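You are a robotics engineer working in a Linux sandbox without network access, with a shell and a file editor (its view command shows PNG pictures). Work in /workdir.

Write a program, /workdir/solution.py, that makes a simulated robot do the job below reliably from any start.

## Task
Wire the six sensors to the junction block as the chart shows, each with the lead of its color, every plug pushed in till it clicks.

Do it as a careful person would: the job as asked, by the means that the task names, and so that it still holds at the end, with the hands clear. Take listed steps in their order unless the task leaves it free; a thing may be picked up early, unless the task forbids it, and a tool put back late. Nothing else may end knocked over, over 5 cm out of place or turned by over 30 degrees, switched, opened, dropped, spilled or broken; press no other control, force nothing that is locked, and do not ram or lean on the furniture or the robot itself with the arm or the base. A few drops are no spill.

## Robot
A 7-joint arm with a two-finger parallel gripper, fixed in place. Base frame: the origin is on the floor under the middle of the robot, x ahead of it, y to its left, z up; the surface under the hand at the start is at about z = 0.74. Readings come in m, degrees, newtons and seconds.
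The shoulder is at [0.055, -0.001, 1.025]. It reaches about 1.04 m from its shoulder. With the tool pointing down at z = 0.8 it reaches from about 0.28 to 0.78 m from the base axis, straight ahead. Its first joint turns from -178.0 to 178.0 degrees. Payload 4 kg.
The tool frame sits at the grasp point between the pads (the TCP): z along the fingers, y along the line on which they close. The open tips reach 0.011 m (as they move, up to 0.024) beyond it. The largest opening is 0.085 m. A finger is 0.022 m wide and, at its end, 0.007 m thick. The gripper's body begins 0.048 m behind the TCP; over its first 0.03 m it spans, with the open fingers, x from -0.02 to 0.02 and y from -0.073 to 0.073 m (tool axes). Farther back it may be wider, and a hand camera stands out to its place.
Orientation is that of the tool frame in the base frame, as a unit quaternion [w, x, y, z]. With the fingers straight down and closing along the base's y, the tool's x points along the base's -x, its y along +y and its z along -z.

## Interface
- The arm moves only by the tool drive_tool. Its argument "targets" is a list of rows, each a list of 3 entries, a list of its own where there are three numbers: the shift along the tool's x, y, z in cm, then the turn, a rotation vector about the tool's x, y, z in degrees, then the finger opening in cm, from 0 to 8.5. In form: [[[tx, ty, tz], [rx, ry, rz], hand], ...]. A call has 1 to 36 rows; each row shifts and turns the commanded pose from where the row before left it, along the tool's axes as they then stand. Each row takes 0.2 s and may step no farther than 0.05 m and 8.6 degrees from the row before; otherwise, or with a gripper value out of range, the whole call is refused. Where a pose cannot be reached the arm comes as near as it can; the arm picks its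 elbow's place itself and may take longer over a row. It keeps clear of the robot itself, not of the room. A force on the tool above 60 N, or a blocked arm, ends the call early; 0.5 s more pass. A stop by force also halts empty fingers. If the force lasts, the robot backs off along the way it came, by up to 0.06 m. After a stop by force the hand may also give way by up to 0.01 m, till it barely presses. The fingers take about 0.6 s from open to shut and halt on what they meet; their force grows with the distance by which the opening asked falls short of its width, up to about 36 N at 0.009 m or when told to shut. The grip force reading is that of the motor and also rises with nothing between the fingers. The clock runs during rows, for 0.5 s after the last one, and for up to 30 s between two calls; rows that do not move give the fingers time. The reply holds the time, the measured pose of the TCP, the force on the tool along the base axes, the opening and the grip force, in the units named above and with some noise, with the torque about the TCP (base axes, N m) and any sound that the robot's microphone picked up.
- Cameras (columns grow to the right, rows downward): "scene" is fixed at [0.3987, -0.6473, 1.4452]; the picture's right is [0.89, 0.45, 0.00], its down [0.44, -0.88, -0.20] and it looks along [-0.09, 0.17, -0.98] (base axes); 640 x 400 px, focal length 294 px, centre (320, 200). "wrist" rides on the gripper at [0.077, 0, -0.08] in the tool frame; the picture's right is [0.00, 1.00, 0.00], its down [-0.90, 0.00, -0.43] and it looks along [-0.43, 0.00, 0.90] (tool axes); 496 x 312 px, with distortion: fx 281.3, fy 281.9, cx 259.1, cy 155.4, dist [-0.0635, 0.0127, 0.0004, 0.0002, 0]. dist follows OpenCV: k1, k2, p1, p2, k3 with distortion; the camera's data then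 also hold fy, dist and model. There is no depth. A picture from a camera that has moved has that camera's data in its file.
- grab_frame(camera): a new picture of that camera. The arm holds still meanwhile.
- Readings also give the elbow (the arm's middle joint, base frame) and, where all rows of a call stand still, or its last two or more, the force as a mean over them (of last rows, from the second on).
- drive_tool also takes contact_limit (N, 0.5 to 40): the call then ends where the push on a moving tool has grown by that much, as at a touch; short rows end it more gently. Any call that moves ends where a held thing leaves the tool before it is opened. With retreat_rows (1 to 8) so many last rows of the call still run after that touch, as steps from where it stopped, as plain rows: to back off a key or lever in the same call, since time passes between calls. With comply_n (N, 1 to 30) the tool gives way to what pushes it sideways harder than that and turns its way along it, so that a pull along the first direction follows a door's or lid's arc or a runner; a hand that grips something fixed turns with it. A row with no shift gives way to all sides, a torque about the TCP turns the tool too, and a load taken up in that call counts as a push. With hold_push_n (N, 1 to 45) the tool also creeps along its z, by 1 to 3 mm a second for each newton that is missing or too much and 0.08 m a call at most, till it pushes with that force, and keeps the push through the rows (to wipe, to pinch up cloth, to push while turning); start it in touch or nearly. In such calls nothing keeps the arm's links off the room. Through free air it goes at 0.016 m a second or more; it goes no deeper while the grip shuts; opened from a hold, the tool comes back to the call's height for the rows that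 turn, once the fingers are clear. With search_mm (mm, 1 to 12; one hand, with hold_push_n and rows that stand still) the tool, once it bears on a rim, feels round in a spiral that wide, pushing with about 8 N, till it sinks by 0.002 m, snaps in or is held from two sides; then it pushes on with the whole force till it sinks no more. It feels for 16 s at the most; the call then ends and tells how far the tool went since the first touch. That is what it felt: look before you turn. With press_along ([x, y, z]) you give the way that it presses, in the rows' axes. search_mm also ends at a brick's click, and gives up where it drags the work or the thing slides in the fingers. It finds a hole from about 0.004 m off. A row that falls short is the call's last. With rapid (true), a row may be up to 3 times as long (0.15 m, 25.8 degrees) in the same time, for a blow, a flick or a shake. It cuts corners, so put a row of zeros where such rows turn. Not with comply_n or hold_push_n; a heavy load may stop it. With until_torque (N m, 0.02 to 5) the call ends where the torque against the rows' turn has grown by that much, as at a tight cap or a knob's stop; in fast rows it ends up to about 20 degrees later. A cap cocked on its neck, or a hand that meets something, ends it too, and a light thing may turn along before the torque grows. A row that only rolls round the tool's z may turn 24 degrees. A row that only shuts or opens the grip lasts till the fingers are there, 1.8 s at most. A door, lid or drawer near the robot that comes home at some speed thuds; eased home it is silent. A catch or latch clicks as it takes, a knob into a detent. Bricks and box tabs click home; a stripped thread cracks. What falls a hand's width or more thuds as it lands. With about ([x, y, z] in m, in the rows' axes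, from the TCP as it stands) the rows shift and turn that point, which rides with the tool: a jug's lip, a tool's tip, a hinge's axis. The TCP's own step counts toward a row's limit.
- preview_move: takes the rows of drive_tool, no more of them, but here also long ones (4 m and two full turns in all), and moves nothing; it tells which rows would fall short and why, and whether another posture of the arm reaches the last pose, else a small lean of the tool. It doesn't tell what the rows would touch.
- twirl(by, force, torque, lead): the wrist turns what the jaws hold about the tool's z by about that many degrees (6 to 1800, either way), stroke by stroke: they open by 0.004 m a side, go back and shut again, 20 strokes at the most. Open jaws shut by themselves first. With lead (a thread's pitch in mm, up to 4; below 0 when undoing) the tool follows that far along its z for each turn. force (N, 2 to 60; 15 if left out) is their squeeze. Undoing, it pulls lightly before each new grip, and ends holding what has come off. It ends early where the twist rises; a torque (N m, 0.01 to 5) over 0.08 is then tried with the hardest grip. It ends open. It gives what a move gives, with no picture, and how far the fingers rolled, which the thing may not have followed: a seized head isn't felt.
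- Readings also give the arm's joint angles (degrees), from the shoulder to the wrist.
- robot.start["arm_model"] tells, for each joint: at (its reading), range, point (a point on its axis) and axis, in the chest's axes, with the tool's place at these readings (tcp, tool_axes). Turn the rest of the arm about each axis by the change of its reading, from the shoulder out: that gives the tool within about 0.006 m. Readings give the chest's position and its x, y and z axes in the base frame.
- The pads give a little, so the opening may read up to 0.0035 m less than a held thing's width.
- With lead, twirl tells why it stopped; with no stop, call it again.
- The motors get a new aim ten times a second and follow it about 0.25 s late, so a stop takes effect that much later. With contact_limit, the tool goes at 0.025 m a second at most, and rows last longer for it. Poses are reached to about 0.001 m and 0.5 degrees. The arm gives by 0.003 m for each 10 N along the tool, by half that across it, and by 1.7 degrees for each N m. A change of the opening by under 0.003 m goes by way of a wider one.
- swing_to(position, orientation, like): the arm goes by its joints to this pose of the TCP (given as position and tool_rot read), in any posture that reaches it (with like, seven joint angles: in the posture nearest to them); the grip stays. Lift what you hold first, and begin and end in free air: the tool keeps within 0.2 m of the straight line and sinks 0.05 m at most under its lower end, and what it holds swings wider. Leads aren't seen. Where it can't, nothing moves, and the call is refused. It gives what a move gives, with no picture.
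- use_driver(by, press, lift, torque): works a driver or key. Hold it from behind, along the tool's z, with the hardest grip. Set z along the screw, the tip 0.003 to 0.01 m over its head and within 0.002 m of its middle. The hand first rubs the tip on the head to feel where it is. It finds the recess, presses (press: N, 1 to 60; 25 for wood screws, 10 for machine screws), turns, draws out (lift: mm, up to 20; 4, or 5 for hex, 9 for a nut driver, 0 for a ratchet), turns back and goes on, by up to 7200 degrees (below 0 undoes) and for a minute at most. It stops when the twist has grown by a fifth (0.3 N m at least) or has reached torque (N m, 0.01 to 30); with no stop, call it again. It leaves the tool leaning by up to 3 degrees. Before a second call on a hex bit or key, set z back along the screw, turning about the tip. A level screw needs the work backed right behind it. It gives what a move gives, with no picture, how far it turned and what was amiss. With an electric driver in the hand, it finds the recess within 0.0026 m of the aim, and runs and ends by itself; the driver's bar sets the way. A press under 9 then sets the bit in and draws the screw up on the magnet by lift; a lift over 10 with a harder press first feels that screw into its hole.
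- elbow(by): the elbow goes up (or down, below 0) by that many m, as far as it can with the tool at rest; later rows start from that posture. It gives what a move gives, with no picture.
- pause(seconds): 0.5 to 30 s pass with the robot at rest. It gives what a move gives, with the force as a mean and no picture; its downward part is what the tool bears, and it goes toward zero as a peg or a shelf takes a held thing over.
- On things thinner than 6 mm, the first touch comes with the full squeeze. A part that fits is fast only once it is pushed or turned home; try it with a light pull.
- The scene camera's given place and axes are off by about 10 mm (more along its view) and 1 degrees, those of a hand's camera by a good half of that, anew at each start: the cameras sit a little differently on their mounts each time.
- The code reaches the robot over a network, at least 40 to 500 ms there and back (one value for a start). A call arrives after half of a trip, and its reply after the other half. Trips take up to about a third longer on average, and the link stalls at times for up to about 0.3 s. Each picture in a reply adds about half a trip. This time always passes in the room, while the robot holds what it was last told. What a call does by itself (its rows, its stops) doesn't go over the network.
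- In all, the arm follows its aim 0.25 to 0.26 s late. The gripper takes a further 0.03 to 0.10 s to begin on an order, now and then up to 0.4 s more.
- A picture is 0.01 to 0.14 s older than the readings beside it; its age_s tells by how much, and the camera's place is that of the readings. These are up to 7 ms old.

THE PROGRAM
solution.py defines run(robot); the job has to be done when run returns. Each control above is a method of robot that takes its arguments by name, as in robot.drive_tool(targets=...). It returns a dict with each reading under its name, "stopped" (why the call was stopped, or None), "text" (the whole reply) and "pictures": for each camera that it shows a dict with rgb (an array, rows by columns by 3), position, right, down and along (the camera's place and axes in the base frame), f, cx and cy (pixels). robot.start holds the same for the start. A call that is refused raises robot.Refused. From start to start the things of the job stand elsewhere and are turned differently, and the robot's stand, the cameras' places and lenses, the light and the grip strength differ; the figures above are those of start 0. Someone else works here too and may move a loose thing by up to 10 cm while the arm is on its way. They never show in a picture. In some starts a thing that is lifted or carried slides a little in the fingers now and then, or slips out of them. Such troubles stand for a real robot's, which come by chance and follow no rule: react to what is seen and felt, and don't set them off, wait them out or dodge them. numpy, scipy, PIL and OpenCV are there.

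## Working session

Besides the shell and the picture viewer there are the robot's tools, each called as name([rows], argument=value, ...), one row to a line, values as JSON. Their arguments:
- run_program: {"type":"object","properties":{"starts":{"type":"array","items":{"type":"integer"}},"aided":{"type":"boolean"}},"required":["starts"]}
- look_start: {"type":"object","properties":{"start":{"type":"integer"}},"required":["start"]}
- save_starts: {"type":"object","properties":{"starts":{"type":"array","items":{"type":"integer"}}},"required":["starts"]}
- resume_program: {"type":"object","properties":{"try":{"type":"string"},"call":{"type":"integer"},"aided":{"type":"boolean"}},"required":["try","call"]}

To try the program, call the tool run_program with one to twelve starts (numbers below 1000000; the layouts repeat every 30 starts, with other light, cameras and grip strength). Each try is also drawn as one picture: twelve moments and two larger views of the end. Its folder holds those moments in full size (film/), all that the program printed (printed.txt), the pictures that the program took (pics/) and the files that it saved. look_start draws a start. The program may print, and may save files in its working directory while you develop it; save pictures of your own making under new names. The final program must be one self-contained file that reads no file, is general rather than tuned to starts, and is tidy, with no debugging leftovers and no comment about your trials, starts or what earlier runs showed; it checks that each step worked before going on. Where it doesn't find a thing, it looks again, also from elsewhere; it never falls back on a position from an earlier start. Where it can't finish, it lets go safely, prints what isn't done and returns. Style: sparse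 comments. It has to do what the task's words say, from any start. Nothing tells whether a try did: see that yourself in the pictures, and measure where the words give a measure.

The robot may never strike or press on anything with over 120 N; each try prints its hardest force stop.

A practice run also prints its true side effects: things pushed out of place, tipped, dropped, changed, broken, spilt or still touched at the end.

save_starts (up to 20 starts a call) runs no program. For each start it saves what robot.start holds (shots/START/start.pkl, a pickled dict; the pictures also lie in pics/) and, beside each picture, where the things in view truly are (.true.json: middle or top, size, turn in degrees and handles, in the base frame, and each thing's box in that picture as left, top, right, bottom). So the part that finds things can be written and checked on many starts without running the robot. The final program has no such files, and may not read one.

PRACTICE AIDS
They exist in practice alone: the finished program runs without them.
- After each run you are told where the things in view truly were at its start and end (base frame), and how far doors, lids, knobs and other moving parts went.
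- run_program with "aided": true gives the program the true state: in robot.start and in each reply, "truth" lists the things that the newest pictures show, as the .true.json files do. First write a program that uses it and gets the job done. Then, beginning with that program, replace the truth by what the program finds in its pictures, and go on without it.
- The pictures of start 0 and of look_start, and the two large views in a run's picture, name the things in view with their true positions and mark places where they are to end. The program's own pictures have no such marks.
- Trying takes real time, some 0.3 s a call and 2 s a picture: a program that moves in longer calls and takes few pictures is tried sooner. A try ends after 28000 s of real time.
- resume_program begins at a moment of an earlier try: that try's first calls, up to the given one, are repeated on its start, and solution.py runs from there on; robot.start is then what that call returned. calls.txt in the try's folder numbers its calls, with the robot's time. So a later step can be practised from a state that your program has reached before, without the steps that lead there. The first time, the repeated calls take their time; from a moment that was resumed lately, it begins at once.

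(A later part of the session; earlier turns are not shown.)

run_program(starts=[270,274,277,283,284,262,267,269,272,256,258,261])

```text
start 270: the program ran to its end; ended at 1622 s after 679 calls; force stops 0; side effects: none; picture: runs/049_start270/film.png
truly, at the start (base frame, m): yellow lead middle [0.111, -0.444, 0.743]; yellow plug middle [0.2, -0.544, 0.747], turned -148.0 degrees; yellow plug middle [0.162, -0.568, 0.747], turned -148.0 degrees; green lead middle [0.76, 0.114, 0.743]; green plug middle [0.882, 0.057, 0.747], turned -125.0 degrees; green plug middle [0.856, 0.02, 0.747], turned -125.0 degrees; orange lead middle [0.079, -0.726, 0.743]; orange plug middle [0.196, -0.791, 0.747], turned -128.0 degrees; orange plug middle [0.168, -0.826, 0.747], turned -128.0 degrees; blue lead middle [0.661, -0.066, 0.743]; blue plug middle [0.747, -0.162, 0.747], turned -138.0 degrees; blue plug middle [0.714, -0.192, 0.747], turned -138.0 degrees; red lead middle [0.714, 0.06, 0.743]; red plug middle [0.83, -0.008, 0.747], turned -130.0 degrees; red plug middle [0.801, -0.043, 0.747], turned -130.0 degrees; white lead middle [0.109, -0.542, 0.743]
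truly, at the end (base frame, m): yellow plug middle [0.671, -0.636, 0.747], turned 131.0 degrees; green lead middle [0.364, -0.167, 0.764]; green plug middle [0.302, -0.344, 0.78], turned -136.0 degrees; green plug middle [0.542, -0.104, 0.78], turned -134.0 degrees; orange lead middle [0.365, -0.139, 0.757]; orange plug middle [0.358, -0.287, 0.781], turned -136.0 degrees; orange plug middle [0.513, -0.132, 0.779], turned -134.0 degrees; blue lead middle [0.309, -0.223, 0.777]; blue plug middle [0.245, -0.4, 0.779], turned -136.0 degrees; blue plug middle [0.485, -0.16, 0.78], turned -134.0 degrees; red lead middle [0.29, -0.258, 0.765]; red plug middle [0.457, -0.188, 0.78], turned 44.0 degrees; red plug middle [0.217, -0.428, 0.779], turned 89.0 degrees; white lead middle [0.278, -0.22, 0.766]; white plug middle [0.273, -0.372, 0.781], turned -135.0 degrees; white plug middle [0.429, -0.216, 0.781], turned -135.0 degrees
Not wired: the yellow lead
cpu 141 views 144 1617.8  ['748:line_up:the plug has turned in the fingers', '764:lower', '789:sight:the plug is not where it was', '986:sight:the plug is not where it was', '1160:search yellow', '1202:drag yellow', '1290:carry:the lead caught or slipped', '1314:sight:the plug is not where it was', '1334:sight:the plug is not where it was', '1366:search yellow', '1406:drag yellow', '1406:hold_for:the lead offers no hold', '1438:search yellow', '1563:drag yellow', '1563:hold_for:the lead offers no hold']

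start 274: the program ran to its end; ended at 1334 s after 521 calls; force stops 0; side effects: none; picture: runs/049_start274/film.png
truly, at the start (base frame, m): yellow lead middle [0.099, -0.56, 0.744]; yellow plug middle [0.221, -0.59, 0.747], turned -150.0 degrees; yellow plug middle [0.182, -0.612, 0.747], turned -150.0 degrees; green lead middle [0.743, -0.093, 0.745]; green plug middle [0.83, -0.194, 0.747], turned -151.0 degrees; green plug middle [0.79, -0.216, 0.747], turned -151.0 degrees; orange lead middle [0.094, -0.744, 0.743]; orange plug middle [0.192, -0.835, 0.747], turned -143.0 degrees; orange plug middle [0.156, -0.862, 0.747], turned -143.0 degrees; blue lead middle [0.609, -0.203, 0.743]; blue plug middle [0.664, -0.316, 0.747], turned -149.0 degrees; blue plug middle [0.625, -0.339, 0.747], turned -149.0 degrees; red lead middle [0.73, 0.011, 0.743]; red plug middle [0.78, -0.113, 0.747], turned -167.0 degrees; red plug middle [0.736, -0.123, 0.747], turned -167.0 degrees; white lead middle [0.206, -0.637, 0.745]
truly, at the end (base frame, m): yellow lead middle [0.33, -0.227, 0.77]; yellow plug middle [0.259, -0.386, 0.78], turned -136.0 degrees; yellow plug middle [0.499, -0.146, 0.78], turned -134.0 degrees; green lead middle [0.289, -0.235, 0.765]; green plug middle [0.231, -0.414, 0.78], turned -135.0 degrees; green plug middle [0.471, -0.174, 0.78], turned -134.0 degrees; orange lead middle [0.295, -0.209, 0.757]; orange plug middle [0.287, -0.358, 0.78], turned -135.0 degrees; orange plug middle [0.443, -0.203, 0.781], turned -134.0 degrees; blue lead middle [0.234, -0.291, 0.773]; blue plug middle [0.174, -0.471, 0.781], turned -135.0 degrees; blue plug middle [0.414, -0.231, 0.781], turned -134.0 degrees; red lead middle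 [0.211, -0.322, 0.767]; red plug middle [0.146, -0.499, 0.78], turned -136.0 degrees; red plug middle [0.386, -0.259, 0.781], turned -134.0 degrees; white lead middle [0.205, -0.303, 0.764]
All six sensors are wired.
cpu 91 views 85 1330.3  []

start 277: the program ran to its end; ended at 1599 s after 678 calls; force stops 0; side effects: cw orange lead a on the floor; cw orange lead b on the floor; picture: runs/049_start277/film.png
truly, at the start (base frame, m): yellow lead middle [0.53, -0.368, 0.743]; yellow plug middle [0.663, -0.34, 0.747], turned -93.0 degrees; yellow plug middle [0.661, -0.385, 0.747], turned -93.0 degrees; green lead middle [0.379, 0.429, 0.745]; green plug middle [0.494, 0.5, 0.747], turned -68.0 degrees; green plug middle [0.509, 0.457, 0.749], turned -67.0 degrees; orange lead middle [0.618, -0.541, 0.743]; orange plug middle [0.75, -0.515, 0.747], turned -114.0 degrees; orange plug middle [0.732, -0.556, 0.747], turned -114.0 degrees; blue lead middle [0.555, 0.291, 0.743]; blue plug middle [0.687, 0.269, 0.747], turned -109.0 degrees; blue plug middle [0.672, 0.226, 0.747], turned -109.0 degrees; red lead middle [0.472, 0.42, 0.743]; red plug middle [0.608, 0.431, 0.747], turned -93.0 degrees; red plug middle [0.599, 0.387, 0.747], turned -90.0 degrees; white lead middle [0.519, -0.5, 0.743]
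truly, at the end (base frame, m): yellow lead middle [0.374, 0.03, 0.766]; yellow plug middle [0.456, -0.14, 0.78], turned -90.0 degrees; yellow plug middle [0.457, 0.2, 0.78], turned -90.0 degrees; green lead middle [0.374, -0.011, 0.763]; green plug middle [0.456, -0.18, 0.78], turned -90.0 degrees; green plug middle [0.456, 0.159, 0.781], turned -89.0 degrees; blue lead middle [0.37, -0.091, 0.772]; blue plug middle [0.456, -0.26, 0.78], turned -91.0 degrees; blue plug middle [0.457, 0.08, 0.78], turned -90.0 degrees; red lead middle [0.373, -0.128, 0.764]; red plug middle [0.456, -0.3, 0.78], turned -91.0 degrees; red plug middle [0.456, 0.04, 0.78], turned -90.0 degrees; white lead middle [0.357, -0.112, 0.76]; white plug middle [0.456, -0.22, 0.78], turned -90.0 degrees; white plug middle [0.456, 0.0, 0.78], turned -90.0 degrees; wiring chart middle [0.738, -0.096, 0.873], turned -86.0 degrees
Not wired: the orange lead
cpu 125 views 143 1595.1  ['863:carry:the lead caught or slipped', '1204:sight:the plug is not where it was', '1239:search orange', '1373:drag orange', '1373:hold_for:the lead offers no hold', '1409:search orange', '1545:drag orange', '1545:hold_for:the lead offers no hold']

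start 283: the program ran to its end; ended at 1324 s after 517 calls; force stops 0; side effects: none; picture: runs/049_start283/film.png
truly, at the start (base frame, m): yellow lead middle [0.088, -0.545, 0.743]; yellow plug middle [0.195, -0.628, 0.747], turned -140.0 degrees; yellow plug middle [0.161, -0.656, 0.747], turned -140.0 degrees; green lead middle [0.718, -0.109, 0.744]; green plug middle [0.851, -0.128, 0.747], turned -104.0 degrees; green plug middle [0.838, -0.167, 0.747], turned -112.0 degrees; orange lead middle [0.104, -0.749, 0.743]; orange plug middle [0.211, -0.817, 0.747], turned -172.0 degrees; orange plug middle [0.166, -0.824, 0.747], turned -172.0 degrees; blue lead middle [0.57, -0.129, 0.752]; blue plug middle [0.623, -0.243, 0.747], turned -154.0 degrees; blue plug middle [0.583, -0.263, 0.747], turned -154.0 degrees; red lead middle [0.661, -0.135, 0.744]; red plug middle [0.773, -0.205, 0.748], turned -132.0 degrees; red plug middle [0.752, -0.234, 0.747], turned -128.0 degrees; white lead middle [0.017, -0.601, 0.743]
truly, at the end (base frame, m): yellow lead middle [0.319, -0.212, 0.762]; yellow plug middle [0.259, -0.386, 0.781], turned -135.0 degrees; yellow plug middle [0.499, -0.146, 0.78], turned -134.0 degrees; green lead middle [0.292, -0.235, 0.768]; green plug middle [0.231, -0.414, 0.781], turned -136.0 degrees; green plug middle [0.471, -0.174, 0.78], turned -134.0 degrees; orange lead middle [0.285, -0.256, 0.763]; orange plug middle [0.287, -0.358, 0.781], turned -135.0 degrees; orange plug middle [0.443, -0.202, 0.781], turned -135.0 degrees; blue lead middle [0.241, -0.297, 0.77]; blue plug middle [0.174, -0.471, 0.781], turned -136.0 degrees; blue plug middle [0.414, -0.231, 0.78], turned -134.0 degrees; red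 lead middle [0.219, -0.331, 0.772]; red plug middle [0.146, -0.499, 0.781], turned -136.0 degrees; red plug middle [0.386, -0.259, 0.781], turned 45.0 degrees; white lead middle [0.207, -0.292, 0.767]
All six sensors are wired.
cpu 93 views 83 1314.2  ['272:search orange', "doubt [('red', 'S')]", '1282:reseat', '1314:push False []']

start 284: the program ran to its end; ended at 1672 s after 678 calls; force stops 0; side effects: none; picture: runs/049_start284/film.png
truly, at the start (base frame, m): yellow lead middle [0.317, -0.56, 0.743]; yellow plug middle [0.386, -0.677, 0.747], turned -171.0 degrees; yellow plug middle [0.342, -0.683, 0.747], turned -171.0 degrees; green lead middle [0.728, -0.082, 0.746]; green plug middle [0.866, -0.081, 0.747], turned -99.0 degrees; green plug middle [0.851, -0.127, 0.748], turned -95.0 degrees; orange lead middle [0.124, -0.693, 0.743]; orange plug middle [0.232, -0.772, 0.747], turned -136.0 degrees; orange plug middle [0.2, -0.803, 0.747], turned -136.0 degrees; blue lead middle [0.645, -0.136, 0.743]; blue plug middle [0.756, -0.214, 0.747], turned -132.0 degrees; red lead middle [0.713, -0.068, 0.743]; red plug middle [0.816, -0.152, 0.748], turned -139.0 degrees; red plug middle [0.784, -0.182, 0.747], turned -137.0 degrees; white lead middle [0.083, -0.615, 0.744]; white plug middle [0.189, -0.697, 0.747], turned -137.0 degrees
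truly, at the end (base frame, m): yellow lead middle [0.327, -0.216, 0.765]; yellow plug middle [0.259, -0.386, 0.781], turned -85.0 degrees; yellow plug middle [0.499, -0.146, 0.78], turned -134.0 degrees; green lead middle [0.291, -0.233, 0.77]; green plug middle [0.231, -0.414, 0.781], turned -136.0 degrees; green plug middle [0.471, -0.174, 0.78], turned -134.0 degrees; orange lead middle [0.284, -0.21, 0.783]; orange plug middle [0.442, -0.202, 0.781], turned 46.0 degrees; orange plug middle [0.287, -0.358, 0.78], turned 45.0 degrees; blue lead middle [0.235, -0.291, 0.769]; blue plug middle [0.174, -0.471, 0.78], turned -136.0 degrees; blue plug middle [0.414, -0.231, 0.781], turned -134.0 degrees; red lead middle [0.221, -0.331, 0.777]; red plug middle [0.147, -0.499, 0.78], turned 43.0 degrees; red plug middle [0.386, -0.259, 0.781], turned 45.0 degrees; white lead middle [0.209, -0.295, 0.758]
All six sensors are wired.
cpu 111 views 109 1668.0  ['961:push False []', '965:reseat', '1076:search orange', '1127:drag orange', '1203:lower', '1203:take_anew:no plug came into the fingers', '1328:search orange', '1352:over orange', '1440:search orange', '1462:over orange']

start 262: the program ran to its end; ended at 1949 s after 714 calls; force stops 0; side effects: none; picture: runs/049_start262/film.png
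truly, at the start (base frame, m): yellow lead middle [0.19, -0.505, 0.776]; yellow plug middle [0.188, -0.615, 0.747], turned -171.0 degrees; yellow plug middle [0.144, -0.621, 0.748], turned -169.0 degrees; green lead middle [0.829, 0.012, 0.742]; green plug middle [0.885, -0.11, 0.747], turned -165.0 degrees; green plug middle [0.841, -0.122, 0.747], turned -165.0 degrees; orange lead middle [0.127, -0.727, 0.743]; orange plug middle [0.228, -0.813, 0.747], turned -169.0 degrees; orange plug middle [0.184, -0.822, 0.747], turned -169.0 degrees; blue lead middle [0.664, -0.143, 0.743]; red lead middle [0.621, -0.022, 0.743]; red plug middle [0.733, -0.096, 0.747], turned -133.0 degrees; red plug middle [0.703, -0.129, 0.747], turned -133.0 degrees; white lead middle [0.098, -0.649, 0.743]; white plug middle [0.227, -0.686, 0.747], turned -116.0 degrees; white plug middle [0.207, -0.727, 0.747], turned -116.0 degrees
truly, at the end (base frame, m): yellow lead middle [0.335, -0.219, 0.769]; yellow plug middle [0.499, -0.146, 0.78], turned 45.0 degrees; yellow plug middle [0.26, -0.386, 0.78], turned -137.0 degrees; green lead middle [0.294, -0.239, 0.763]; green plug middle [0.231, -0.414, 0.781], turned -136.0 degrees; green plug middle [0.471, -0.174, 0.78], turned -134.0 degrees; orange lead middle [0.3, -0.207, 0.766]; orange plug middle [0.287, -0.358, 0.781], turned -136.0 degrees; orange plug middle [0.443, -0.203, 0.78], turned -135.0 degrees; blue lead middle [0.232, -0.29, 0.773]; blue plug middle [0.174, -0.471, 0.78], turned -136.0 degrees; blue plug middle [0.415, -0.231, 0.78], turned -135.0 degrees; red lead middle [0.209, -0.321, 0.768]; red plug middle [0.146, -0.499, 0.78], turned -135.0 degrees; red plug middle [0.386, -0.259, 0.78], turned -135.0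 degrees; white lead middle [0.206, -0.292, 0.763]
All six sensors are wired.
cpu 114 views 120 1944.0  ['457:search yellow', '487:over yellow', '615:close_on:the fingers caught too much', '684:close_on:the fingers missed', '720:search yellow', '755:over yellow', '1093:search orange', '1123:over orange']

start 267: the program ran to its end; ended at 1192 s after 477 calls; force stops 0; side effects: none; picture: runs/049_start267/film.png
truly, at the start (base frame, m): yellow lead middle [0.175, -0.506, 0.744]; yellow plug middle [0.257, -0.614, 0.747], turned -159.0 degrees; yellow plug middle [0.215, -0.63, 0.747], turned -159.0 degrees; green lead middle [0.71, 0.074, 0.743]; green plug middle [0.827, 0.009, 0.747], turned -129.0 degrees; green plug middle [0.799, -0.026, 0.747], turned -129.0 degrees; orange lead middle [0.135, -0.748, 0.744]; orange plug middle [0.26, -0.803, 0.747], turned -142.0 degrees; orange plug middle [0.224, -0.831, 0.747], turned -142.0 degrees; blue lead middle [0.717, -0.188, 0.743]; blue plug middle [0.81, -0.285, 0.747], turned -146.0 degrees; blue plug middle [0.772, -0.311, 0.747], turned -146.0 degrees; red lead middle [0.803, -0.131, 0.743]; red plug middle [0.923, -0.191, 0.747], turned -126.0 degrees; red plug middle [0.896, -0.227, 0.747], turned -126.0 degrees; white lead middle [0.044, -0.651, 0.743]
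truly, at the end (base frame, m): yellow lead middle [0.392, -0.212, 0.761]; yellow plug middle [0.33, -0.386, 0.78], turned -135.0 degrees; yellow plug middle [0.57, -0.146, 0.78], turned -134.0 degrees; green lead middle [0.363, -0.238, 0.762]; green plug middle [0.302, -0.415, 0.78], turned -135.0 degrees; green plug middle [0.542, -0.174, 0.78], turned -134.0 degrees; orange lead middle [0.365, -0.205, 0.767]; orange plug middle [0.358, -0.358, 0.78], turned -135.0 degrees; orange plug middle [0.514, -0.203, 0.78], turned -135.0 degrees; blue lead middle [0.303, -0.29, 0.772]; blue plug middle [0.245, -0.471, 0.78], turned -135.0 degrees; blue plug middle [0.485, -0.231, 0.78], turned -135.0 degrees; red lead middle [0.278, -0.319, 0.764]; red plug middle [0.217, -0.499, 0.78], turned -135.0 degrees; red plug middle [0.457, -0.259, 0.78], turned -135.0 degrees; white lead middle [0.279, -0.296, 0.761]
All six sensors are wired.
cpu 74 views 79 1189.3  []

start 269: the program ran to its end; ended at 1696 s after 625 calls; force stops 0; side effects: none; picture: runs/049_start269/film.png
truly, at the start (base frame, m): yellow lead middle [0.185, -0.614, 0.746]; yellow plug middle [0.318, -0.619, 0.747], turned -104.0 degrees; yellow plug middle [0.308, -0.672, 0.747], turned -106.0 degrees; green lead middle [0.767, 0.0, 0.743]; green plug middle [0.89, -0.051, 0.747], turned -122.0 degrees; green plug middle [0.867, -0.09, 0.747], turned -125.0 degrees; orange lead middle [-0.01, -0.581, 0.743]; orange plug middle [0.054, -0.698, 0.747], turned -161.0 degrees; orange plug middle [0.012, -0.713, 0.747], turned -161.0 degrees; blue lead middle [0.6, -0.074, 0.743]; blue plug middle [0.719, -0.132, 0.747], turned -123.0 degrees; blue plug middle [0.695, -0.169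, 0.747], turned -123.0 degrees; red lead middle [0.77, -0.13, 0.743]; red plug middle [0.813, -0.257, 0.747], turned -171.0 degrees; white lead middle [0.154, -0.615, 0.744]; white plug middle [0.254, -0.713, 0.748], turned -140.0 degrees
truly, at the end (base frame, m): yellow lead middle [0.357, -0.173, 0.764]; yellow plug middle [0.295, -0.351, 0.78], turned -135.0 degrees; yellow plug middle [0.535, -0.111, 0.78], turned -135.0 degrees; green lead middle [0.325, -0.201, 0.761]; green plug middle [0.266, -0.379, 0.78], turned -135.0 degrees; green plug middle [0.506, -0.139, 0.78], turned -135.0 degrees; orange lead middle [0.33, -0.175, 0.756]; orange plug middle [0.323, -0.323, 0.78], turned -135.0 degrees; orange plug middle [0.478, -0.167, 0.78], turned -135.0 degrees; blue lead middle [0.273, -0.262, 0.768]; blue plug middle [0.21, -0.436, 0.78], turned -135.0 degrees; blue plug middle [0.45, -0.196, 0.78], turned -134.0 degrees; red lead middle [0.254, -0.286, 0.769]; red plug middle [0.181, -0.464, 0.78], turned -135.0 degrees; red plug middle [0.422, -0.224, 0.78], turned 45.0 degrees; white lead middle [0.246, -0.257, 0.771]
All six sensors are wired.
cpu 97 views 112 1691.6  ['910:search red', '953:drag red', '1027:lower', '1052:lower', '1249:push False []', '1255:refit_held:the plug does not sit well in the fingers', '1384:search white', '1425:drag white', '1495:lower', '1516:lower']

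start 272: the program ran to its end; ended at 1447 s after 575 calls; force stops 0; side effects: none; picture: runs/049_start272/film.png
truly, at the start (base frame, m): yellow lead middle [0.484, -0.331, 0.785]; yellow plug middle [0.582, -0.364, 0.747], turned -104.0 degrees; yellow plug middle [0.571, -0.408, 0.748], turned -104.0 degrees; green lead middle [0.414, 0.453, 0.743]; green plug middle [0.548, 0.457, 0.747], turned -98.0 degrees; green plug middle [0.542, 0.412, 0.747], turned -98.0 degrees; orange lead middle [0.384, -0.585, 0.743]; orange plug middle [0.515, -0.612, 0.747], turned -111.0 degrees; orange plug middle [0.499, -0.654, 0.747], turned -111.0 degrees; blue lead middle [0.59, 0.225, 0.743]; blue plug middle [0.724, 0.211, 0.747], turned -106.0 degrees; blue plug middle [0.712, 0.167, 0.747], turned -106.0 degrees; red lead middle [0.616, 0.361, 0.743]; red plug middle [0.75, 0.333, 0.747], turned -124.0 degrees; red plug middle [0.725, 0.296, 0.747], turned -124.0 degrees; white lead middle [0.457, -0.5, 0.743]
truly, at the end (base frame, m): yellow lead middle [0.381, -0.016, 0.765]; yellow plug middle [0.456, -0.19, 0.78], turned -119.0 degrees; yellow plug middle [0.456, 0.149, 0.78], turned -89.0 degrees; green lead middle [0.374, -0.061, 0.764]; green plug middle [0.456, -0.23, 0.781], turned -91.0 degrees; green plug middle [0.456, 0.109, 0.78], turned -89.0 degrees; orange lead middle [0.357, -0.04, 0.756]; orange plug middle [0.456, -0.15, 0.779], turned -91.0 degrees; orange plug middle [0.456, 0.07, 0.78], turned -89.0 degrees; blue lead middle [0.377, -0.143, 0.774]; blue plug middle [0.456, -0.31, 0.78], turned -90.0 degrees; blue plug middle [0.456, 0.029, 0.78], turned -89.0 degrees; red lead middle [0.387, -0.177, 0.778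]; red plug middle [0.456, -0.01, 0.781], turned -90.0 degrees; red plug middle [0.456, -0.349, 0.78], turned -94.0 degrees; white lead middle [0.356, -0.161, 0.762]
All six sensors are wired.
cpu 92 views 105 1443.5  ['727:pick_up:the plug is hemmed in', '849:carry:the lead caught or slipped', '1136:search red', '1173:drag red', '1237:lower', '1260:lower']

start 256: the program ran to its end; ended at 1705 s after 741 calls; force stops 0; side effects: none; picture: runs/049_start256/film.png
truly, at the start (base frame, m): yellow lead middle [0.593, -0.226, 0.745]; yellow plug middle [0.689, -0.132, 0.748], turned -56.0 degrees; yellow plug middle [0.714, -0.169, 0.748], turned -56.0 degrees; green lead middle [0.365, 0.628, 0.743]; green plug middle [0.493, 0.668, 0.747], turned -82.0 degrees; green plug middle [0.499, 0.623, 0.747], turned -82.0 degrees; orange lead middle [0.539, -0.44, 0.743]; orange plug middle [0.67, -0.413, 0.747], turned -88.0 degrees; orange plug middle [0.672, -0.458, 0.747], turned -88.0 degrees; blue lead middle [0.468, 0.399, 0.743]; blue plug middle [0.576, 0.451, 0.747], turned -54.0 degrees; blue plug middle [0.602, 0.415, 0.747], turned -54.0 degrees; red lead middle [0.61, 0.563, 0.743]; red plug middle [0.745, 0.564, 0.747], turned -99.0 degrees; white lead middle [0.611, -0.202, 0.744]; white plug middle [0.734, -0.254, 0.747], turned -122.0 degrees
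truly, at the end (base frame, m): yellow lead middle [0.375, 0.179, 0.766]; yellow plug middle [0.456, 0.01, 0.779], turned -90.0 degrees; yellow plug middle [0.456, 0.349, 0.78], turned -89.0 degrees; green lead middle [0.377, 0.138, 0.761]; green plug middle [0.456, -0.03, 0.781], turned -90.0 degrees; green plug middle [0.456, 0.309, 0.78], turned -89.0 degrees; orange lead middle [0.357, 0.16, 0.761]; orange plug middle [0.456, 0.05, 0.781], turned -90.0 degrees; orange plug middle [0.456, 0.27, 0.78], turned -89.0 degrees; blue lead middle [0.385, 0.064, 0.763]; blue plug middle [0.456, -0.11, 0.781], turned -91.0 degrees; blue plug middle [0.456, 0.23, 0.781], turned -90.0 degrees; red lead middle [0.372, 0.022, 0.766]; red plug middle [0.456, -0.15, 0.78], turned -91.0 degrees; red plug middle [0.456, 0.19, 0.781], turned -90.0 degrees; white lead middle [0.845, -0.154, 0.756]
Not wired: the white lead
cpu 266 views 170 1701.8  ['1092:search white', '1118:drag white', '1118:hold_for:the lead offers no hold', '1165:search white', '1195:drag white', '1195:hold_for:the lead offers no hold', '1245:search white', '1274:drag white', '1274:hold_for:the lead offers no hold', '1324:search white', '1355:drag white', '1355:hold_for:the lead offers no hold', '1403:search white', '1433:drag white', '1433:hold_for:the lead offers no hold', '1481:search white', '1512:drag white', '1512:hold_for:the lead offers no hold', '1558:search white', '1587:drag white', '1587:hold_for:the lead offers no hold', '1633:search white', '1665:drag white', '1665:hold_for:the lead offers no hold']

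start 258: the program ran to its end; ended at 1396 s after 507 calls; force stops 0; side effects: none; picture: runs/049_start258/film.png
truly, at the start (base frame, m): yellow lead middle [0.446, -0.375, 0.744]; yellow plug middle [0.579, -0.37, 0.747], turned -112.0 degrees; yellow plug middle [0.54, -0.403, 0.748], turned -106.0 degrees; green lead middle [0.59, 0.417, 0.743]; green plug middle [0.722, 0.389, 0.747], turned -112.0 degrees; green plug middle [0.705, 0.347, 0.747], turned -112.0 degrees; orange lead middle [0.374, -0.654, 0.743]; orange plug middle [0.496, -0.598, 0.747], turned -75.0 degrees; orange plug middle [0.507, -0.642, 0.747], turned -75.0 degrees; blue lead middle [0.369, 0.294, 0.744]; blue plug middle [0.497, 0.335, 0.747], turned -81.0 degrees; blue plug middle [0.504, 0.291, 0.748], turned -84.0 degrees; red lead middle [0.501, 0.28, 0.743]; red plug middle [0.634, 0.303, 0.747], turned -90.0 degrees; red plug middle [0.633, 0.258, 0.747], turned -90.0 degrees; white lead middle [0.538, -0.446, 0.743]
truly, at the end (base frame, m): yellow lead middle [0.396, -0.037, 0.773]; yellow plug middle [0.456, -0.19, 0.781], turned -91.0 degrees; yellow plug middle [0.456, 0.149, 0.78], turned -88.0 degrees; green lead middle [0.375, -0.061, 0.762]; green plug middle [0.456, -0.23, 0.781], turned -91.0 degrees; green plug middle [0.456, 0.109, 0.78], turned -89.0 degrees; orange lead middle [0.356, -0.038, 0.761]; orange plug middle [0.456, -0.15, 0.78], turned -91.0 degrees; orange plug middle [0.456, 0.07, 0.78], turned -89.0 degrees; blue lead middle [0.371, -0.14, 0.771]; blue plug middle [0.456, -0.31, 0.78], turned -91.0 degrees; blue plug middle [0.456, 0.03, 0.781], turned -90.0 degrees; red lead middle [0.371, -0.177, 0.767];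 red plug middle [0.456, -0.35, 0.78], turned -91.0 degrees; red plug middle [0.456, -0.01, 0.781], turned -90.0 degrees; white lead middle [0.356, -0.159, 0.761]
All six sensors are wired.
cpu 75 views 82 1391.6  []

start 261: the program ran to its end; ended at 1337 s after 584 calls; force stops 0; side effects: none; picture: runs/049_start261/film.png
truly, at the start (base frame, m): yellow lead middle [0.121, -0.564, 0.744]; yellow plug middle [0.209, -0.669, 0.747], turned -161.0 degrees; yellow plug middle [0.166, -0.684, 0.747], turned -161.0 degrees; green lead middle [0.723, 0.056, 0.744]; green plug middle [0.836, -0.022, 0.747], turned -134.0 degrees; green plug middle [0.802, -0.045, 0.748], turned -127.0 degrees; orange lead middle [-0.127, -0.676, 0.743]; orange plug middle [0.002, -0.713, 0.747], turned -116.0 degrees; orange plug middle [-0.018, -0.753, 0.747], turned -116.0 degrees; blue lead middle [0.622, -0.219, 0.743]; blue plug middle [0.69, -0.326, 0.747], turned -144.0 degrees; blue plug middle [0.653, -0.352, 0.747], turned -144.0 degrees; red lead middle [0.719, -0.081, 0.743]; red plug middle [0.759, -0.206, 0.747], turned -172.0 degrees; red plug middle [0.715, -0.217, 0.747], turned -171.0 degrees; white lead middle [0.124, -0.667, 0.743]
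truly, at the end (base frame, m): yellow lead middle [0.322, -0.21, 0.767]; yellow plug middle [0.259, -0.386, 0.781], turned -136.0 degrees; yellow plug middle [0.499, -0.146, 0.78], turned -134.0 degrees; green lead middle [0.291, -0.235, 0.768]; green plug middle [0.231, -0.414, 0.781], turned -136.0 degrees; green plug middle [0.471, -0.174, 0.781], turned -134.0 degrees; orange lead middle [0.294, -0.21, 0.759]; orange plug middle [0.287, -0.358, 0.781], turned -136.0 degrees; orange plug middle [0.443, -0.203, 0.781], turned -134.0 degrees; blue lead middle [0.233, -0.288, 0.775]; blue plug middle [0.414, -0.231, 0.78], turned -134.0 degrees; blue plug middle [0.174, -0.471, 0.781], turned 44.0 degrees; red lead middle [0.209, -0.321, 0.766]; red plug middle [0.146, -0.499, 0.78], turned -136.0 degrees; red plug middle [0.386, -0.259, 0.781], turned -134.0 degrees; white lead middle [0.205, -0.292, 0.766]
All six sensors are wired.
cpu 92 views 103 1333.9  ['978:search blue', '1008:drag blue', '1087:lower', '1087:take_anew:no plug came into the fingers', '1117:sight:the plug is not where it was', '1143:sight:the plug is not where it was']
```

```bash
cd /workdir; cat dev/show.sh; dev/show.sh 049_start270 640 1620 | cut -c1-260 | head -150
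```

```text
#!/bin/sh
# run from to
grep -v -e '   view' -e ' scan ' -e 'drive {.contact_limit.: [4-9]}' -e 'hold_push' runs/$1/log.txt | awk -v a=$2 -v b=$3 '$1>=a && $1<=b' | cut -c1-${4:-135}
 653.4  pushed True ['snap'] off [-0.1 -2.3 -4.3]
 668.6 WIRE yellow[0.386, 0.036, 0.007] y-14 p0 b0.96 n0.89 tilt0 roll0 op0.026 cost0.0 direct []
 679.2  sight yellow[0.386, 0.036, 0.007] y-14 p0 b0.96 n0.92
 679.2  take yellow[0.386, 0.036, 0.007] y-14 p0 b0.96 n0.92 tilt0 roll0 op0.026 cost0.0 direct
 687.0  took 0.0149 c[-0.4, 0.0, 18.7] pitch0.1 yaw0.0 off [ 0.5 -0.1  0.2]
 740.2  laid [-0.43, -0.02, 0.0]
 748.5  refit c[-11.9, -0.0, 17.5] pitch-2.4 yaw-0.2 0.0149
 748.5 !! TROUBLE in line_up the plug has turned in the fingers | None | w 0.0149 [-0.25, -0.059, 0.08] 
 764.4  lowered yellow[-0.38, 0.02, 0.006] y-14 p0 b0.00 n0.00 hand [-0.377, 0.032, 0.025] 0.0149
 775.7 WIRE yellow[-0.385, 0.107, 0.007] y-10 p0 b0.95 n0.80 tilt40 roll-9 op0.026 cost3.3 direct []
 789.7 !! TROUBLE in sight the plug is not where it was | None | w 0.0263 [-0.412, 0.04, 0.099] 
 798.4 WIRE blue[-0.268, 0.16, 0.007] y-3 p0 b0.93 n0.79 tilt0 roll0 op0.026 cost0.0 direct []
 820.1  sight blue[-0.269, 0.161, 0.007] y-4 p0 b0.91 n0.88
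 820.1  take blue[-0.269, 0.161, 0.007] y-4 p0 b0.91 n0.88 tilt0 roll0 op0.026 cost0.0 direct
 829.3  took 0.0151 c[0.7, 0.0, 19.5] pitch-0.4 yaw0.0 off [-0.3  0.4  1. ]
 875.7  laid [-0.41, -0.02, 0.0]
 884.0  refit c[-0.4, 0.1, 19.8] pitch0.0 yaw-0.0 0.0147
 891.7  pushed True ['snap'] off [-0.3  1.  -0. ]
 900.5 WIRE blue[-0.32, 0.069, 0.007] y22 p0 b0.92 n0.77 tilt0 roll0 op0.026 cost0.0 direct ['S']
 907.7  sight blue[-0.321, 0.069, 0.007] y21 p0 b0.90 n0.87
 907.7  take blue[-0.321, 0.069, 0.007] y21 p0 b0.90 n0.87 tilt0 roll0 op0.026 cost0.0 direct
 914.9  took 0.0152 c[0.1, 0.0, 18.4] pitch0.2 yaw-0.0 off [ 0.1  0.5 -0.1]
 951.6  refit c[-0.3, 0.4, 18.8] pitch-1.6 yaw0.0 0.0147
 963.5  pushed True ['snap'] off [0.1 5.  7.2]
 977.2 WIRE yellow[-0.421, 0.328, 0.007] y-6 p0 b0.94 n0.25 tilt40 roll9 op0.026 cost2.3 direct []
 986.9 !! TROUBLE in sight the plug is not where it was | None | w 0.0258 [-0.414, 0.256, 0.097] 
 995.6 WIRE white[0.423, 0.115, 0.007] y-28 p0 b0.87 n0.83 tilt0 roll0 op0.026 cost0.0 direct []
1009.1  sight white[0.427, 0.115, 0.007] y-27 p0 b0.90 n0.90
1009.1  take white[0.427, 0.115, 0.007] y-27 p0 b0.90 n0.90 tilt0 roll0 op0.026 cost0.0 direct
1017.6  took 0.0144 c[-0.1, -0.0, 18.6] pitch-0.1 yaw0.0 off [-0.3 -0.2  0.1]
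1055.6  laid [0.45, -0.03, 0.0]
1063.8  refit c[-1.0, 0.2, 18.0] pitch-2.6 yaw0.3 0.0148
1076.8  pushed True ['snap'] off [ 0.6 -0.   3.8]
1087.0 WIRE white[0.407, 0.119, 0.007] y-30 p0 b0.81 n0.78 tilt0 roll0 op0.026 cost0.0 direct ['X']
1097.2  sight white[0.406, 0.118, 0.007] y-30 p0 b0.90 n0.92
1097.2  take white[0.406, 0.118, 0.007] y-30 p0 b0.90 n0.92 tilt0 roll0 op0.026 cost0.0 direct
1104.3  took 0.0152 c[0.1, 0.0, 18.5] pitch0.1 yaw0.0 off [0.6 0.3 0. ]
1138.3  refit c[-0.4, -0.0, 18.6] pitch0.1 yaw-0.3 0.0147
1146.4  pushed True ['snap'] off [-0.2  0.6  0.5]
1160.2 SEARCH yellow
1202.6 DRAG yellow
1202.6  hold [-0.409, 0.284, 0.027] yaw -106 0.026 0.951
1209.6  hold [-0.408, 0.284, 0.027] yaw -104 0.026 0.95
1290.3      drive {} stop=row 34: the held thing left the to heard=None F=[0.5, -0.5, -1.6] w=0.0 j=[13.9, 51.3, 2.2, 79.6, 10.9, 46.8,
1290.3 !! TROUBLE in carry the lead caught or slipped | stopped in row 34: the held thing left the tool; the commanded pose is now the 
1302.2 WIRE yellow[-0.355, 0.219, 0.007] y-22 p0 b0.95 n0.78 tilt20 roll0 op0.026 cost1.2 direct []
1314.6 !! TROUBLE in sight the plug is not where it was | None | w 0.0265 [-0.368, 0.183, 0.111] 
1323.7 WIRE yellow[-0.325, 0.406, 0.007] y-16 p0 b0.94 n0.69 tilt40 roll16 op0.026 cost3.1 direct []
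1334.6 !! TROUBLE in sight the plug is not where it was | None | w 0.0267 [-0.32, 0.332, 0.097] 
1366.8 SEARCH yellow
1406.4 DRAG yellow
1406.4 !! TROUBLE in hold_for the lead offers no hold | None | w 0.0852 [-0.434, 0.213, 0.176] 
1438.1 SEARCH yellow
1563.9 DRAG yellow
1563.9 !! TROUBLE in hold_for the lead offers no hold | None | w 0.0852 [0.464, 0.232, 0.192] 
1617.8 doubtful []
```

View /workdir/runs/049_start270/film.png

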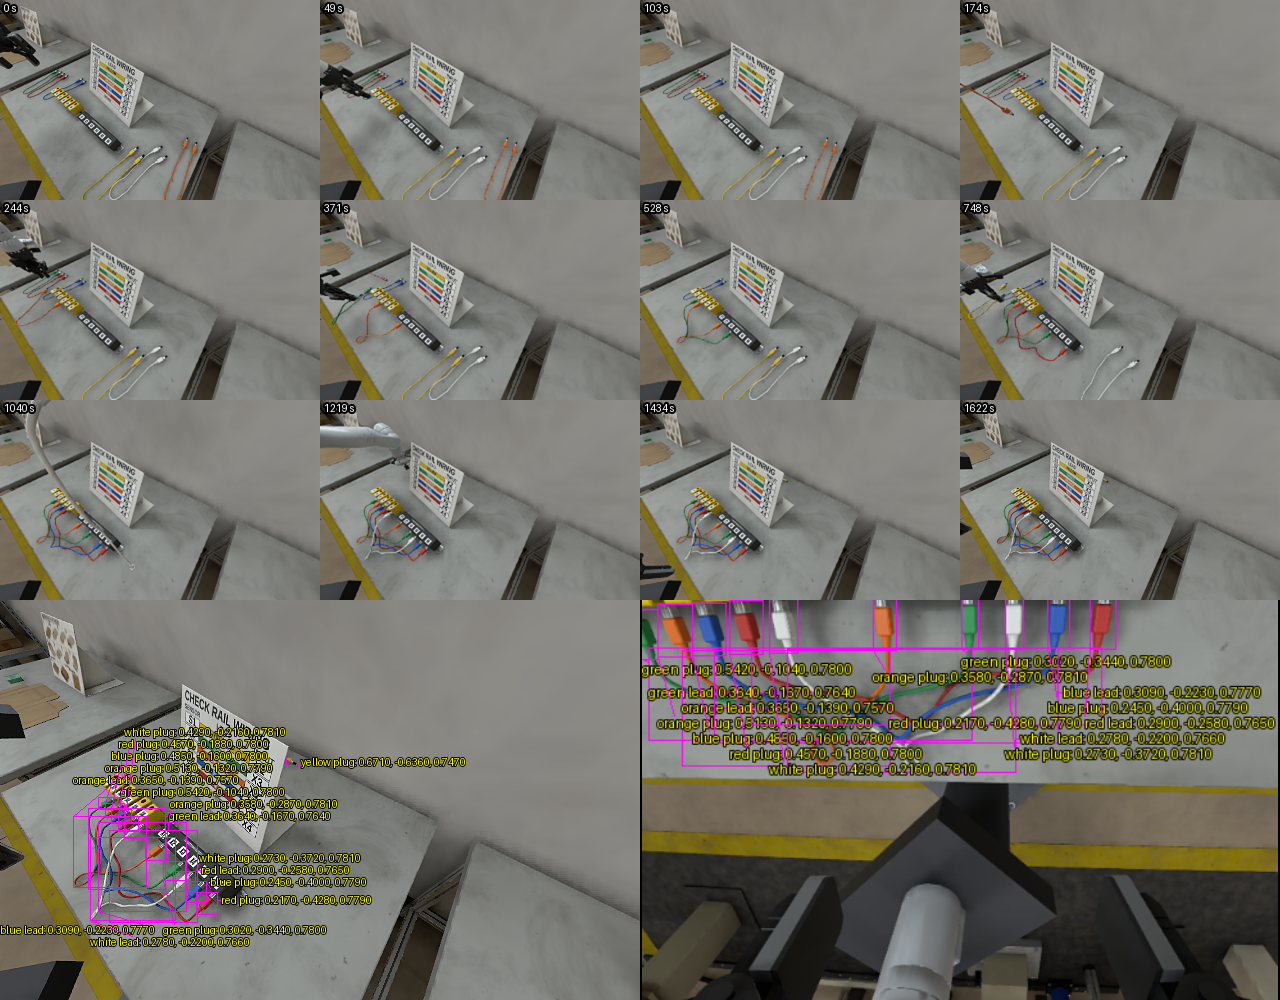

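```bash
cd /workdir; dev/show.sh 049_start277 0 1620 | grep -v -e sight.o -e 'take ' -e refit -e took | cut -c1-200 | head -70; grep ' scan ' runs/049_start277/log.txt | python3 -c "
import sys,re
for l in sys.stdin:
    print(l[:7], re.findall(r'orange\[[^;]*',l))"
```

```text
  97.8 prepared {'yellow': (0, 1), 'green': (1, 2), 'orange': (2, 0), 'blue': (3, 4), 'red': (4, 5), 'white': (5, 3)} [ 0.0011  0.003  
 125.3 WIRE green[-0.506, 0.03, 0.007] y19 p0 b0.88 n0.67 crowded tilt0 roll0 op0.026 cost0.0 direct []
 146.5  sight green[-0.506, 0.029, 0.007] y20 p0 b0.93 n0.85 crowded
 194.7  laid [-0.38, -0.06, 0.0]
 217.7  pushed True ['snap'] off [ 0.4  7.9 -2.5]
 228.6 WIRE green[-0.383, -0.016, 0.007] y27 p0 b0.92 n0.56 crowded tilt0 roll0 op0.026 cost0.0 direct ['S']
 238.8  sight green[-0.383, -0.018, 0.007] y26 p0 b0.92 n0.87 crowded
 302.9  pushed True ['snap'] off [-0.2  3.6 -4.7]
 316.9 WIRE white[0.423, 0.17, 0.007] y2 p0 b0.89 n0.63 tilt10 roll0 op0.026 cost0.3 direct []
 333.9  sight white[0.423, 0.169, 0.007] y2 p0 b0.91 n0.86
 384.4  laid [0.41, -0.02, 0.0]
 404.6  pushed True ['snap'] off [ 0.3  9.6 -0.6]
 415.3 WIRE white[0.389, 0.046, 0.007] y-25 p0 b0.85 n0.67 tilt0 roll0 op0.026 cost0.0 direct ['X']
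 423.3  sight white[0.389, 0.045, 0.007] y-26 p0 b0.92 n0.88
 479.9  pushed True ['snap'] off [ 0.1  9.  -0.5]
 493.2 WIRE red[-0.471, 0.144, 0.007] y-8 p0 b0.92 n0.68 tilt0 roll0 op0.021 cost1.4 direct []
 508.2  sight red[-0.471, 0.144, 0.007] y-8 p0 b0.95 n0.85
 572.4  laid [0.41, -0.02, 0.0]
 594.9  pushed True ['snap'] off [0.2 6.8 0.1]
 616.7 WIRE red[0.412, -0.014, 0.007] y-16 p0 b0.93 n0.67 tilt0 roll0 op0.026 cost0.0 direct ['X']
 626.6  sight red[0.412, -0.014, 0.007] y-18 p0 b0.95 n0.87
 686.0  pushed True ['snap'] off [0.  9.3 0.3]
 701.3 WIRE yellow[0.335, 0.18, 0.007] y-2 p0 b0.95 n0.61 tilt0 roll0 op0.026 cost0.0 direct []
 726.1  sight yellow[0.335, 0.18, 0.007] y-2 p0 b0.96 n0.86
 793.9  laid [-0.44, -0.03, 0.0]
 816.5  pushed True ['snap'] off [ 0.2  8.8 -0.8]
 837.0 WIRE yellow[-0.464, 0.005, 0.007] y25 p0 b0.95 n0.57 tilt0 roll0 op0.026 cost0.0 direct ['S']
 848.4  sight yellow[-0.464, 0.005, 0.007] y24 p0 b0.95 n0.84
 863.9 !! TROUBLE in carry the lead caught or slipped | stopped in row 6: the held thing left the tool; the commanded pose is now the m
 896.8 WIRE yellow[-0.389, 0.072, 0.007] y-3 p0 b0.95 n0.68 crowded tilt0 roll0 op0.026 cost0.0 direct ['S']
 909.9  sight yellow[-0.389, 0.071, 0.007] y-4 p0 b0.95 n0.87 crowded
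 972.3  pushed True ['snap'] off [0.2 8.2 0. ]
 986.4 WIRE blue[-0.321, 0.206, 0.007] y-18 p0 b0.91 n0.58 tilt0 roll0 op0.026 cost0.0 direct []
 999.9  sight blue[-0.321, 0.206, 0.007] y-19 p0 b0.92 n0.86
1066.6  laid [0.41, -0.02, 0.0]
1089.3  pushed True ['snap'] off [-0.   6.9 -0.6]
1110.6 WIRE blue[0.427, 0.025, 0.007] y-24 p0 b0.92 n0.66 tilt0 roll0 op0.026 cost0.0 direct ['X']
1120.1  sight blue[0.427, 0.025, 0.007] y-25 p0 b0.93 n0.89
1178.8  pushed True ['snap'] off [ 0.1  9.7 -0.8]
1194.2 WIRE orange[0.463, 0.27, 0.007] y-24 p0 b0.94 n0.43 tilt30 roll0 op0.026 cost5.0 INDIRECT []
1204.4 !! TROUBLE in sight the plug is not where it was | None | w 0.0262 [0.439, 0.221, 0.11] 
1239.5 SEARCH orange
1373.5 DRAG orange
1373.5 !! TROUBLE in hold_for the lead offers no hold | None | w 0.0851 [0.454, 0.236, 0.192] 
1409.6 SEARCH orange
1545.2 DRAG orange
1545.2 !! TROUBLE in hold_for the lead offers no hold | None | w 0.0851 [0.456, 0.239, 0.195] 
1595.1 doubtful []
 125.3  ['orange[0.463, 0.27, 0.007] y-24 p0 b0.94 n0.43']
 228.6  ['orange[0.463, 0.27, 0.007] y-24 p0 b0.94 n0.43\n']
 316.9  ['orange[0.463, 0.27, 0.007] y-24 p0 b0.94 n0.43\n']
 415.3  ['orange[0.463, 0.27, 0.007] y-24 p0 b0.94 n0.43\n']
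 493.2  ['orange[0.463, 0.27, 0.007] y-24 p0 b0.94 n0.43\n']
 616.7  ['orange[0.463, 0.27, 0.007] y-24 p0 b0.94 n0.43\n']
 701.3  ['orange[0.463, 0.27, 0.007] y-24 p0 b0.94 n0.43\n']
 837.0  ['orange[0.463, 0.27, 0.007] y-24 p0 b0.94 n0.43\n']
 873.4  ['orange[0.463, 0.27, 0.007] y-24 p0 b0.94 n0.43\n']
 896.8  ['orange[0.463, 0.27, 0.007] y-24 p0 b0.94 n0.43\n']
 986.4  ['orange[0.463, 0.27, 0.007] y-24 p0 b0.94 n0.43\n']
1110.6  ['orange[0.463, 0.27, 0.007] y-24 p0 b0.94 n0.43\n']
1194.2  ['orange[0.463, 0.27, 0.007] y-24 p0 b0.94 n0.43\n']
1214.3  []
1239.5  []
1267.5  []
1278.7  []
1284.4  []
1289.9  []
1298.4  []
1303.6  []
1311.9  []
1317.1  []
1325.3  []
1329.8  []
1337.5  []
1342.1  []
1346.2  []
1357.6  []
1361.6  []
1369.4  []
1373.5  []
1384.5  []
1409.6  []
1438.1  []
1449.9  []
1454.3  []
1460.0  []
1468.8  []
1474.2  []
1482.4  []
1487.8  []
1496.0  []
1500.5  []
1508.0  []
1512.6  []
1516.7  []
1528.3  []
1532.4  []
1540.2  []
1545.2  []
1555.0  []
1579.7  []
```

```bash
cd /workdir; dev/show.sh 049_start256 0 1200 | grep -v -e ' sight ' -e 'take ' -e refit -e took | cut -c1-200 | head -70; grep ' scan ' runs/049_start256/log.txt | python3 -c "
import sys,re
for l in sys.stdin:
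    print(l[:7], re.findall(r'white\[[^;]*',l))" | head -24;  grep ' scan ' runs/049_start270/log.txt | python3 -c "
import sys,re
for l in sys.stdin:
    print(l[:7], re.findall(r'yellow\[[^;]*',l))" | head -40
```

```text
  86.3 prepared {'yellow': (0, 1), 'green': (1, 2), 'orange': (2, 0), 'blue': (3, 4), 'red': (4, 5), 'white': (5, 3)} [ 0.0011 -0.006  
 107.8 WIRE green[-0.522, 0.019, 0.007] y6 p0 b0.88 n0.65 tilt10 roll0 op0.026 cost0.3 direct []
 175.0  laid [-0.41, -0.02, 0.0]
 195.5  pushed True ['snap'] off [-0.8  1.3  1.3]
 204.1 WIRE green[-0.425, -0.011, 0.007] y32 p0 b0.85 n0.50 tilt0 roll0 op0.026 cost0.0 direct ['S']
 264.6  pushed True ['snap'] off [-0.4  1.3  0.3]
 276.4 WIRE orange[0.559, 0.191, 0.007] y2 p0 b0.92 n0.61 tilt10 roll0 op0.026 cost0.3 direct []
 359.4  laid [-0.41, -0.02, 0.0]
 378.5  pushed True ['snap'] off [-0.4  1.5  0.4]
 400.0 WIRE orange[-0.416, -0.009, 0.007] y36 p0 b0.90 n0.49 tilt0 roll0 op0.026 cost0.0 direct ['S']
 459.3  pushed True ['snap'] off [-0.3  1.2  0.5]
 473.0 WIRE blue[-0.348, 0.097, 0.007] y35 p0 b0.92 n0.60 tilt0 roll0 op0.026 cost0.0 direct []
 555.9  laid [0.41, -0.02, 0.0]
 574.8  pushed True ['snap'] off [-0.5  1.1  0.9]
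 594.4 WIRE blue[0.369, -0.015, 0.007] y-6 p0 b0.92 n0.66 tilt0 roll0 op0.026 cost0.0 direct ['X']
 659.7  pushed True ['snap'] off [-0.4  0.9  0.5]
 673.3 WIRE red[-0.465, 0.264, 0.007] y-8 p0 b0.90 n0.60 tilt30 roll16 op0.021 cost3.3 direct []
 753.1  laid [0.41, -0.02, 0.0]
 774.6  pushed True ['snap'] off [ 0.2  6.1 -0.1]
 794.9 WIRE red[0.434, 0.038, 0.007] y-15 p0 b0.92 n0.60 tilt0 roll0 op0.026 cost0.0 direct ['X']
 859.8  pushed True ['snap'] off [-0.4  1.   1.3]
 873.5 WIRE yellow[0.272, 0.235, 0.007] y32 p0 b0.95 n0.49 tilt10 roll0 op0.026 cost0.3 direct []
 959.1  laid [-0.41, -0.02, 0.0]
 978.0  pushed True ['snap'] off [-0.1  1.6  0.5]
1001.4 WIRE yellow[-0.435, 0.009, 0.007] y22 p0 b0.92 n0.55 tilt0 roll0 op0.026 cost0.0 direct ['S']
1078.3  pushed True ['snap'] off [ 0.5  7.5 -2.8]
1092.7 SEARCH white
1118.3 DRAG white
1118.3 !! TROUBLE in hold_for the lead offers no hold | None | w 0.0853 [0.287, 0.261, 0.2] 
1165.9 SEARCH white
1195.0 DRAG white
1195.0 !! TROUBLE in hold_for the lead offers no hold | None | w 0.0853 [0.291, 0.259, 0.202] 
 107.8  ['white[0.389, 0.232, 0.007] y-31 p0 b0.91 n0.63', 'white[0.351, 0.255, 0.007] y-33 p0 b0.92 n0.62']
 204.1  ['white[0.389, 0.232, 0.007] y-31 p0 b0.91 n0.63', 'white[0.351, 0.255, 0.007] y-33 p0 b0.92 n0.62']
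 276.4  ['white[0.389, 0.232, 0.007] y-31 p0 b0.91 n0.63', 'white[0.351, 0.255, 0.007] y-33 p0 b0.92 n0.62']
 400.0  ['white[0.389, 0.232, 0.007] y-31 p0 b0.90 n0.63', 'white[0.351, 0.254, 0.007] y-32 p0 b0.92 n0.63']
 473.0  ['white[0.389, 0.232, 0.007] y-31 p0 b0.90 n0.63', 'white[0.351, 0.254, 0.007] y-32 p0 b0.92 n0.63']
 594.4  ['white[0.389, 0.232, 0.007] y-31 p0 b0.90 n0.63', 'white[0.351, 0.254, 0.007] y-32 p0 b0.92 n0.63\n']
 673.3  ['white[0.389, 0.232, 0.007] y-31 p0 b0.91 n0.62', 'white[0.351, 0.255, 0.007] y-33 p0 b0.92 n0.61']
 794.9  ['white[0.389, 0.232, 0.007] y-31 p0 b0.91 n0.62', 'white[0.351, 0.255, 0.007] y-33 p0 b0.92 n0.61\n']
 873.5  ['white[0.389, 0.232, 0.007] y-32 p0 b0.90 n0.63', 'white[0.351, 0.255, 0.007] y-32 p0 b0.92 n0.63']
1001.4  []
1092.7  []
1112.5  []
1118.3  ['white[0.14, 0.308, 0.007] y122 p0 b0.69 n0.48 crowded\n']
1141.7  ['white[0.14, 0.308, 0.007] y122 p0 b0.69 n0.48 crowded\n']
1165.9  ['white[0.14, 0.308, 0.007] y122 p0 b0.69 n0.48 crowded\n']
1189.0  ['white[0.14, 0.308, 0.007] y122 p0 b0.69 n0.48 crowded\n']
1195.0  ['white[0.14, 0.308, 0.007] y123 p0 b0.69 n0.47 crowded\n']
1222.1  ['white[0.14, 0.308, 0.007] y123 p0 b0.69 n0.47 crowded\n']
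1245.1  ['white[0.14, 0.308, 0.007] y123 p0 b0.69 n0.47 crowded\n']
1268.4  ['white[0.14, 0.308, 0.007] y123 p0 b0.69 n0.47 crowded\n']
1274.0  ['white[0.139, 0.308, 0.007] y122 p0 b0.69 n0.49 crowded\n']
1301.8  ['white[0.139, 0.308, 0.007] y122 p0 b0.69 n0.49 crowded\n']
1324.5  ['white[0.139, 0.308, 0.007] y122 p0 b0.69 n0.49 crowded\n']
1349.4  ['white[0.139, 0.308, 0.007] y122 p0 b0.69 n0.49 crowded\n']
 112.9  ['yellow[0.386, 0.036, 0.007] y-14 p0 b0.96 n0.90', 'yellow[0.342, 0.046, 0.007] y-12 p0 b0.96 n0.79']
 238.9  ['yellow[0.386, 0.036, 0.007] y-13 p0 b0.96 n0.88', 'yellow[0.342, 0.046, 0.007] y-13 p0 b0.96 n0.81']
 310.4  ['yellow[0.386, 0.036, 0.007] y-13 p0 b0.96 n0.88', 'yellow[0.342, 0.046, 0.007] y-13 p0 b0.96 n0.81']
 391.2  ['yellow[0.386, 0.036, 0.007] y-13 p0 b0.96 n0.88', 'yellow[0.342, 0.046, 0.007] y-13 p0 b0.96 n0.81']
 461.9  ['yellow[0.386, 0.036, 0.007] y-13 p0 b0.96 n0.88', 'yellow[0.342, 0.046, 0.007] y-13 p0 b0.96 n0.81']
 580.2  ['yellow[0.386, 0.035, 0.007] y-13 p0 b0.94 n0.82', 'yellow[0.342, 0.045, 0.007] y-13 p0 b0.94 n0.78']
 668.6  ['yellow[0.386, 0.036, 0.007] y-14 p0 b0.96 n0.89', 'yellow[0.342, 0.046, 0.007] y-12 p0 b0.96 n0.80']
 775.7  ['yellow[-0.385, 0.107, 0.007] y-10 p0 b0.95 n0.80', 'yellow[-0.433, 0.124, 0.007] y-19 p0 b0.94 n0.82', 'yellow[-0.372, 0.138, 0.007] y-12 p0 b0.95 n0.75', 'yellow[-0.428, 0.155, 0.007] y-18 p0 b0.93 n0.78']
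 798.4  ['yellow[-0.387, 0.325, 0.007] y0 p0 b0.95 n0.74', 'yellow[-0.421, 0.328, 0.007] y-6 p0 b0.94 n0.25']
 900.5  ['yellow[-0.387, 0.325, 0.007] y0 p0 b0.95 n0.74', 'yellow[-0.421, 0.328, 0.007] y-6 p0 b0.94 n0.25']
 977.2  ['yellow[-0.421, 0.328, 0.007] y-6 p0 b0.94 n0.25']
 995.6  []
1087.0  []
1160.2  []
1186.2  []
1198.7  []
1202.6  []
1209.6  []
1302.2  ['yellow[-0.355, 0.219, 0.007] y-22 p0 b0.95 n0.78', 'yellow[-0.44, 0.225, 0.007] y7 p0 b0.94 n0.77', 'yellow[-0.34, 0.25, 0.007] y-26 p0 b0.93 n0.71\n']
1323.7  ['yellow[-0.246, 0.357, 0.007] y-50 p0 b0.93 n0.76', 'yellow[-0.325, 0.406, 0.007] y-16 p0 b0.94 n0.69\n']
1344.4  []
1366.8  []
1394.5  []
1406.4  []
1415.1  []
1438.1  []
1464.2  []
1473.8  []
1477.6  []
1482.0  []
1485.8  []
1490.5  []
1498.2  []
1503.2  []
1511.2  []
1516.5  []
1524.6  []
1528.9  []
1534.2  []
1546.8  []
```

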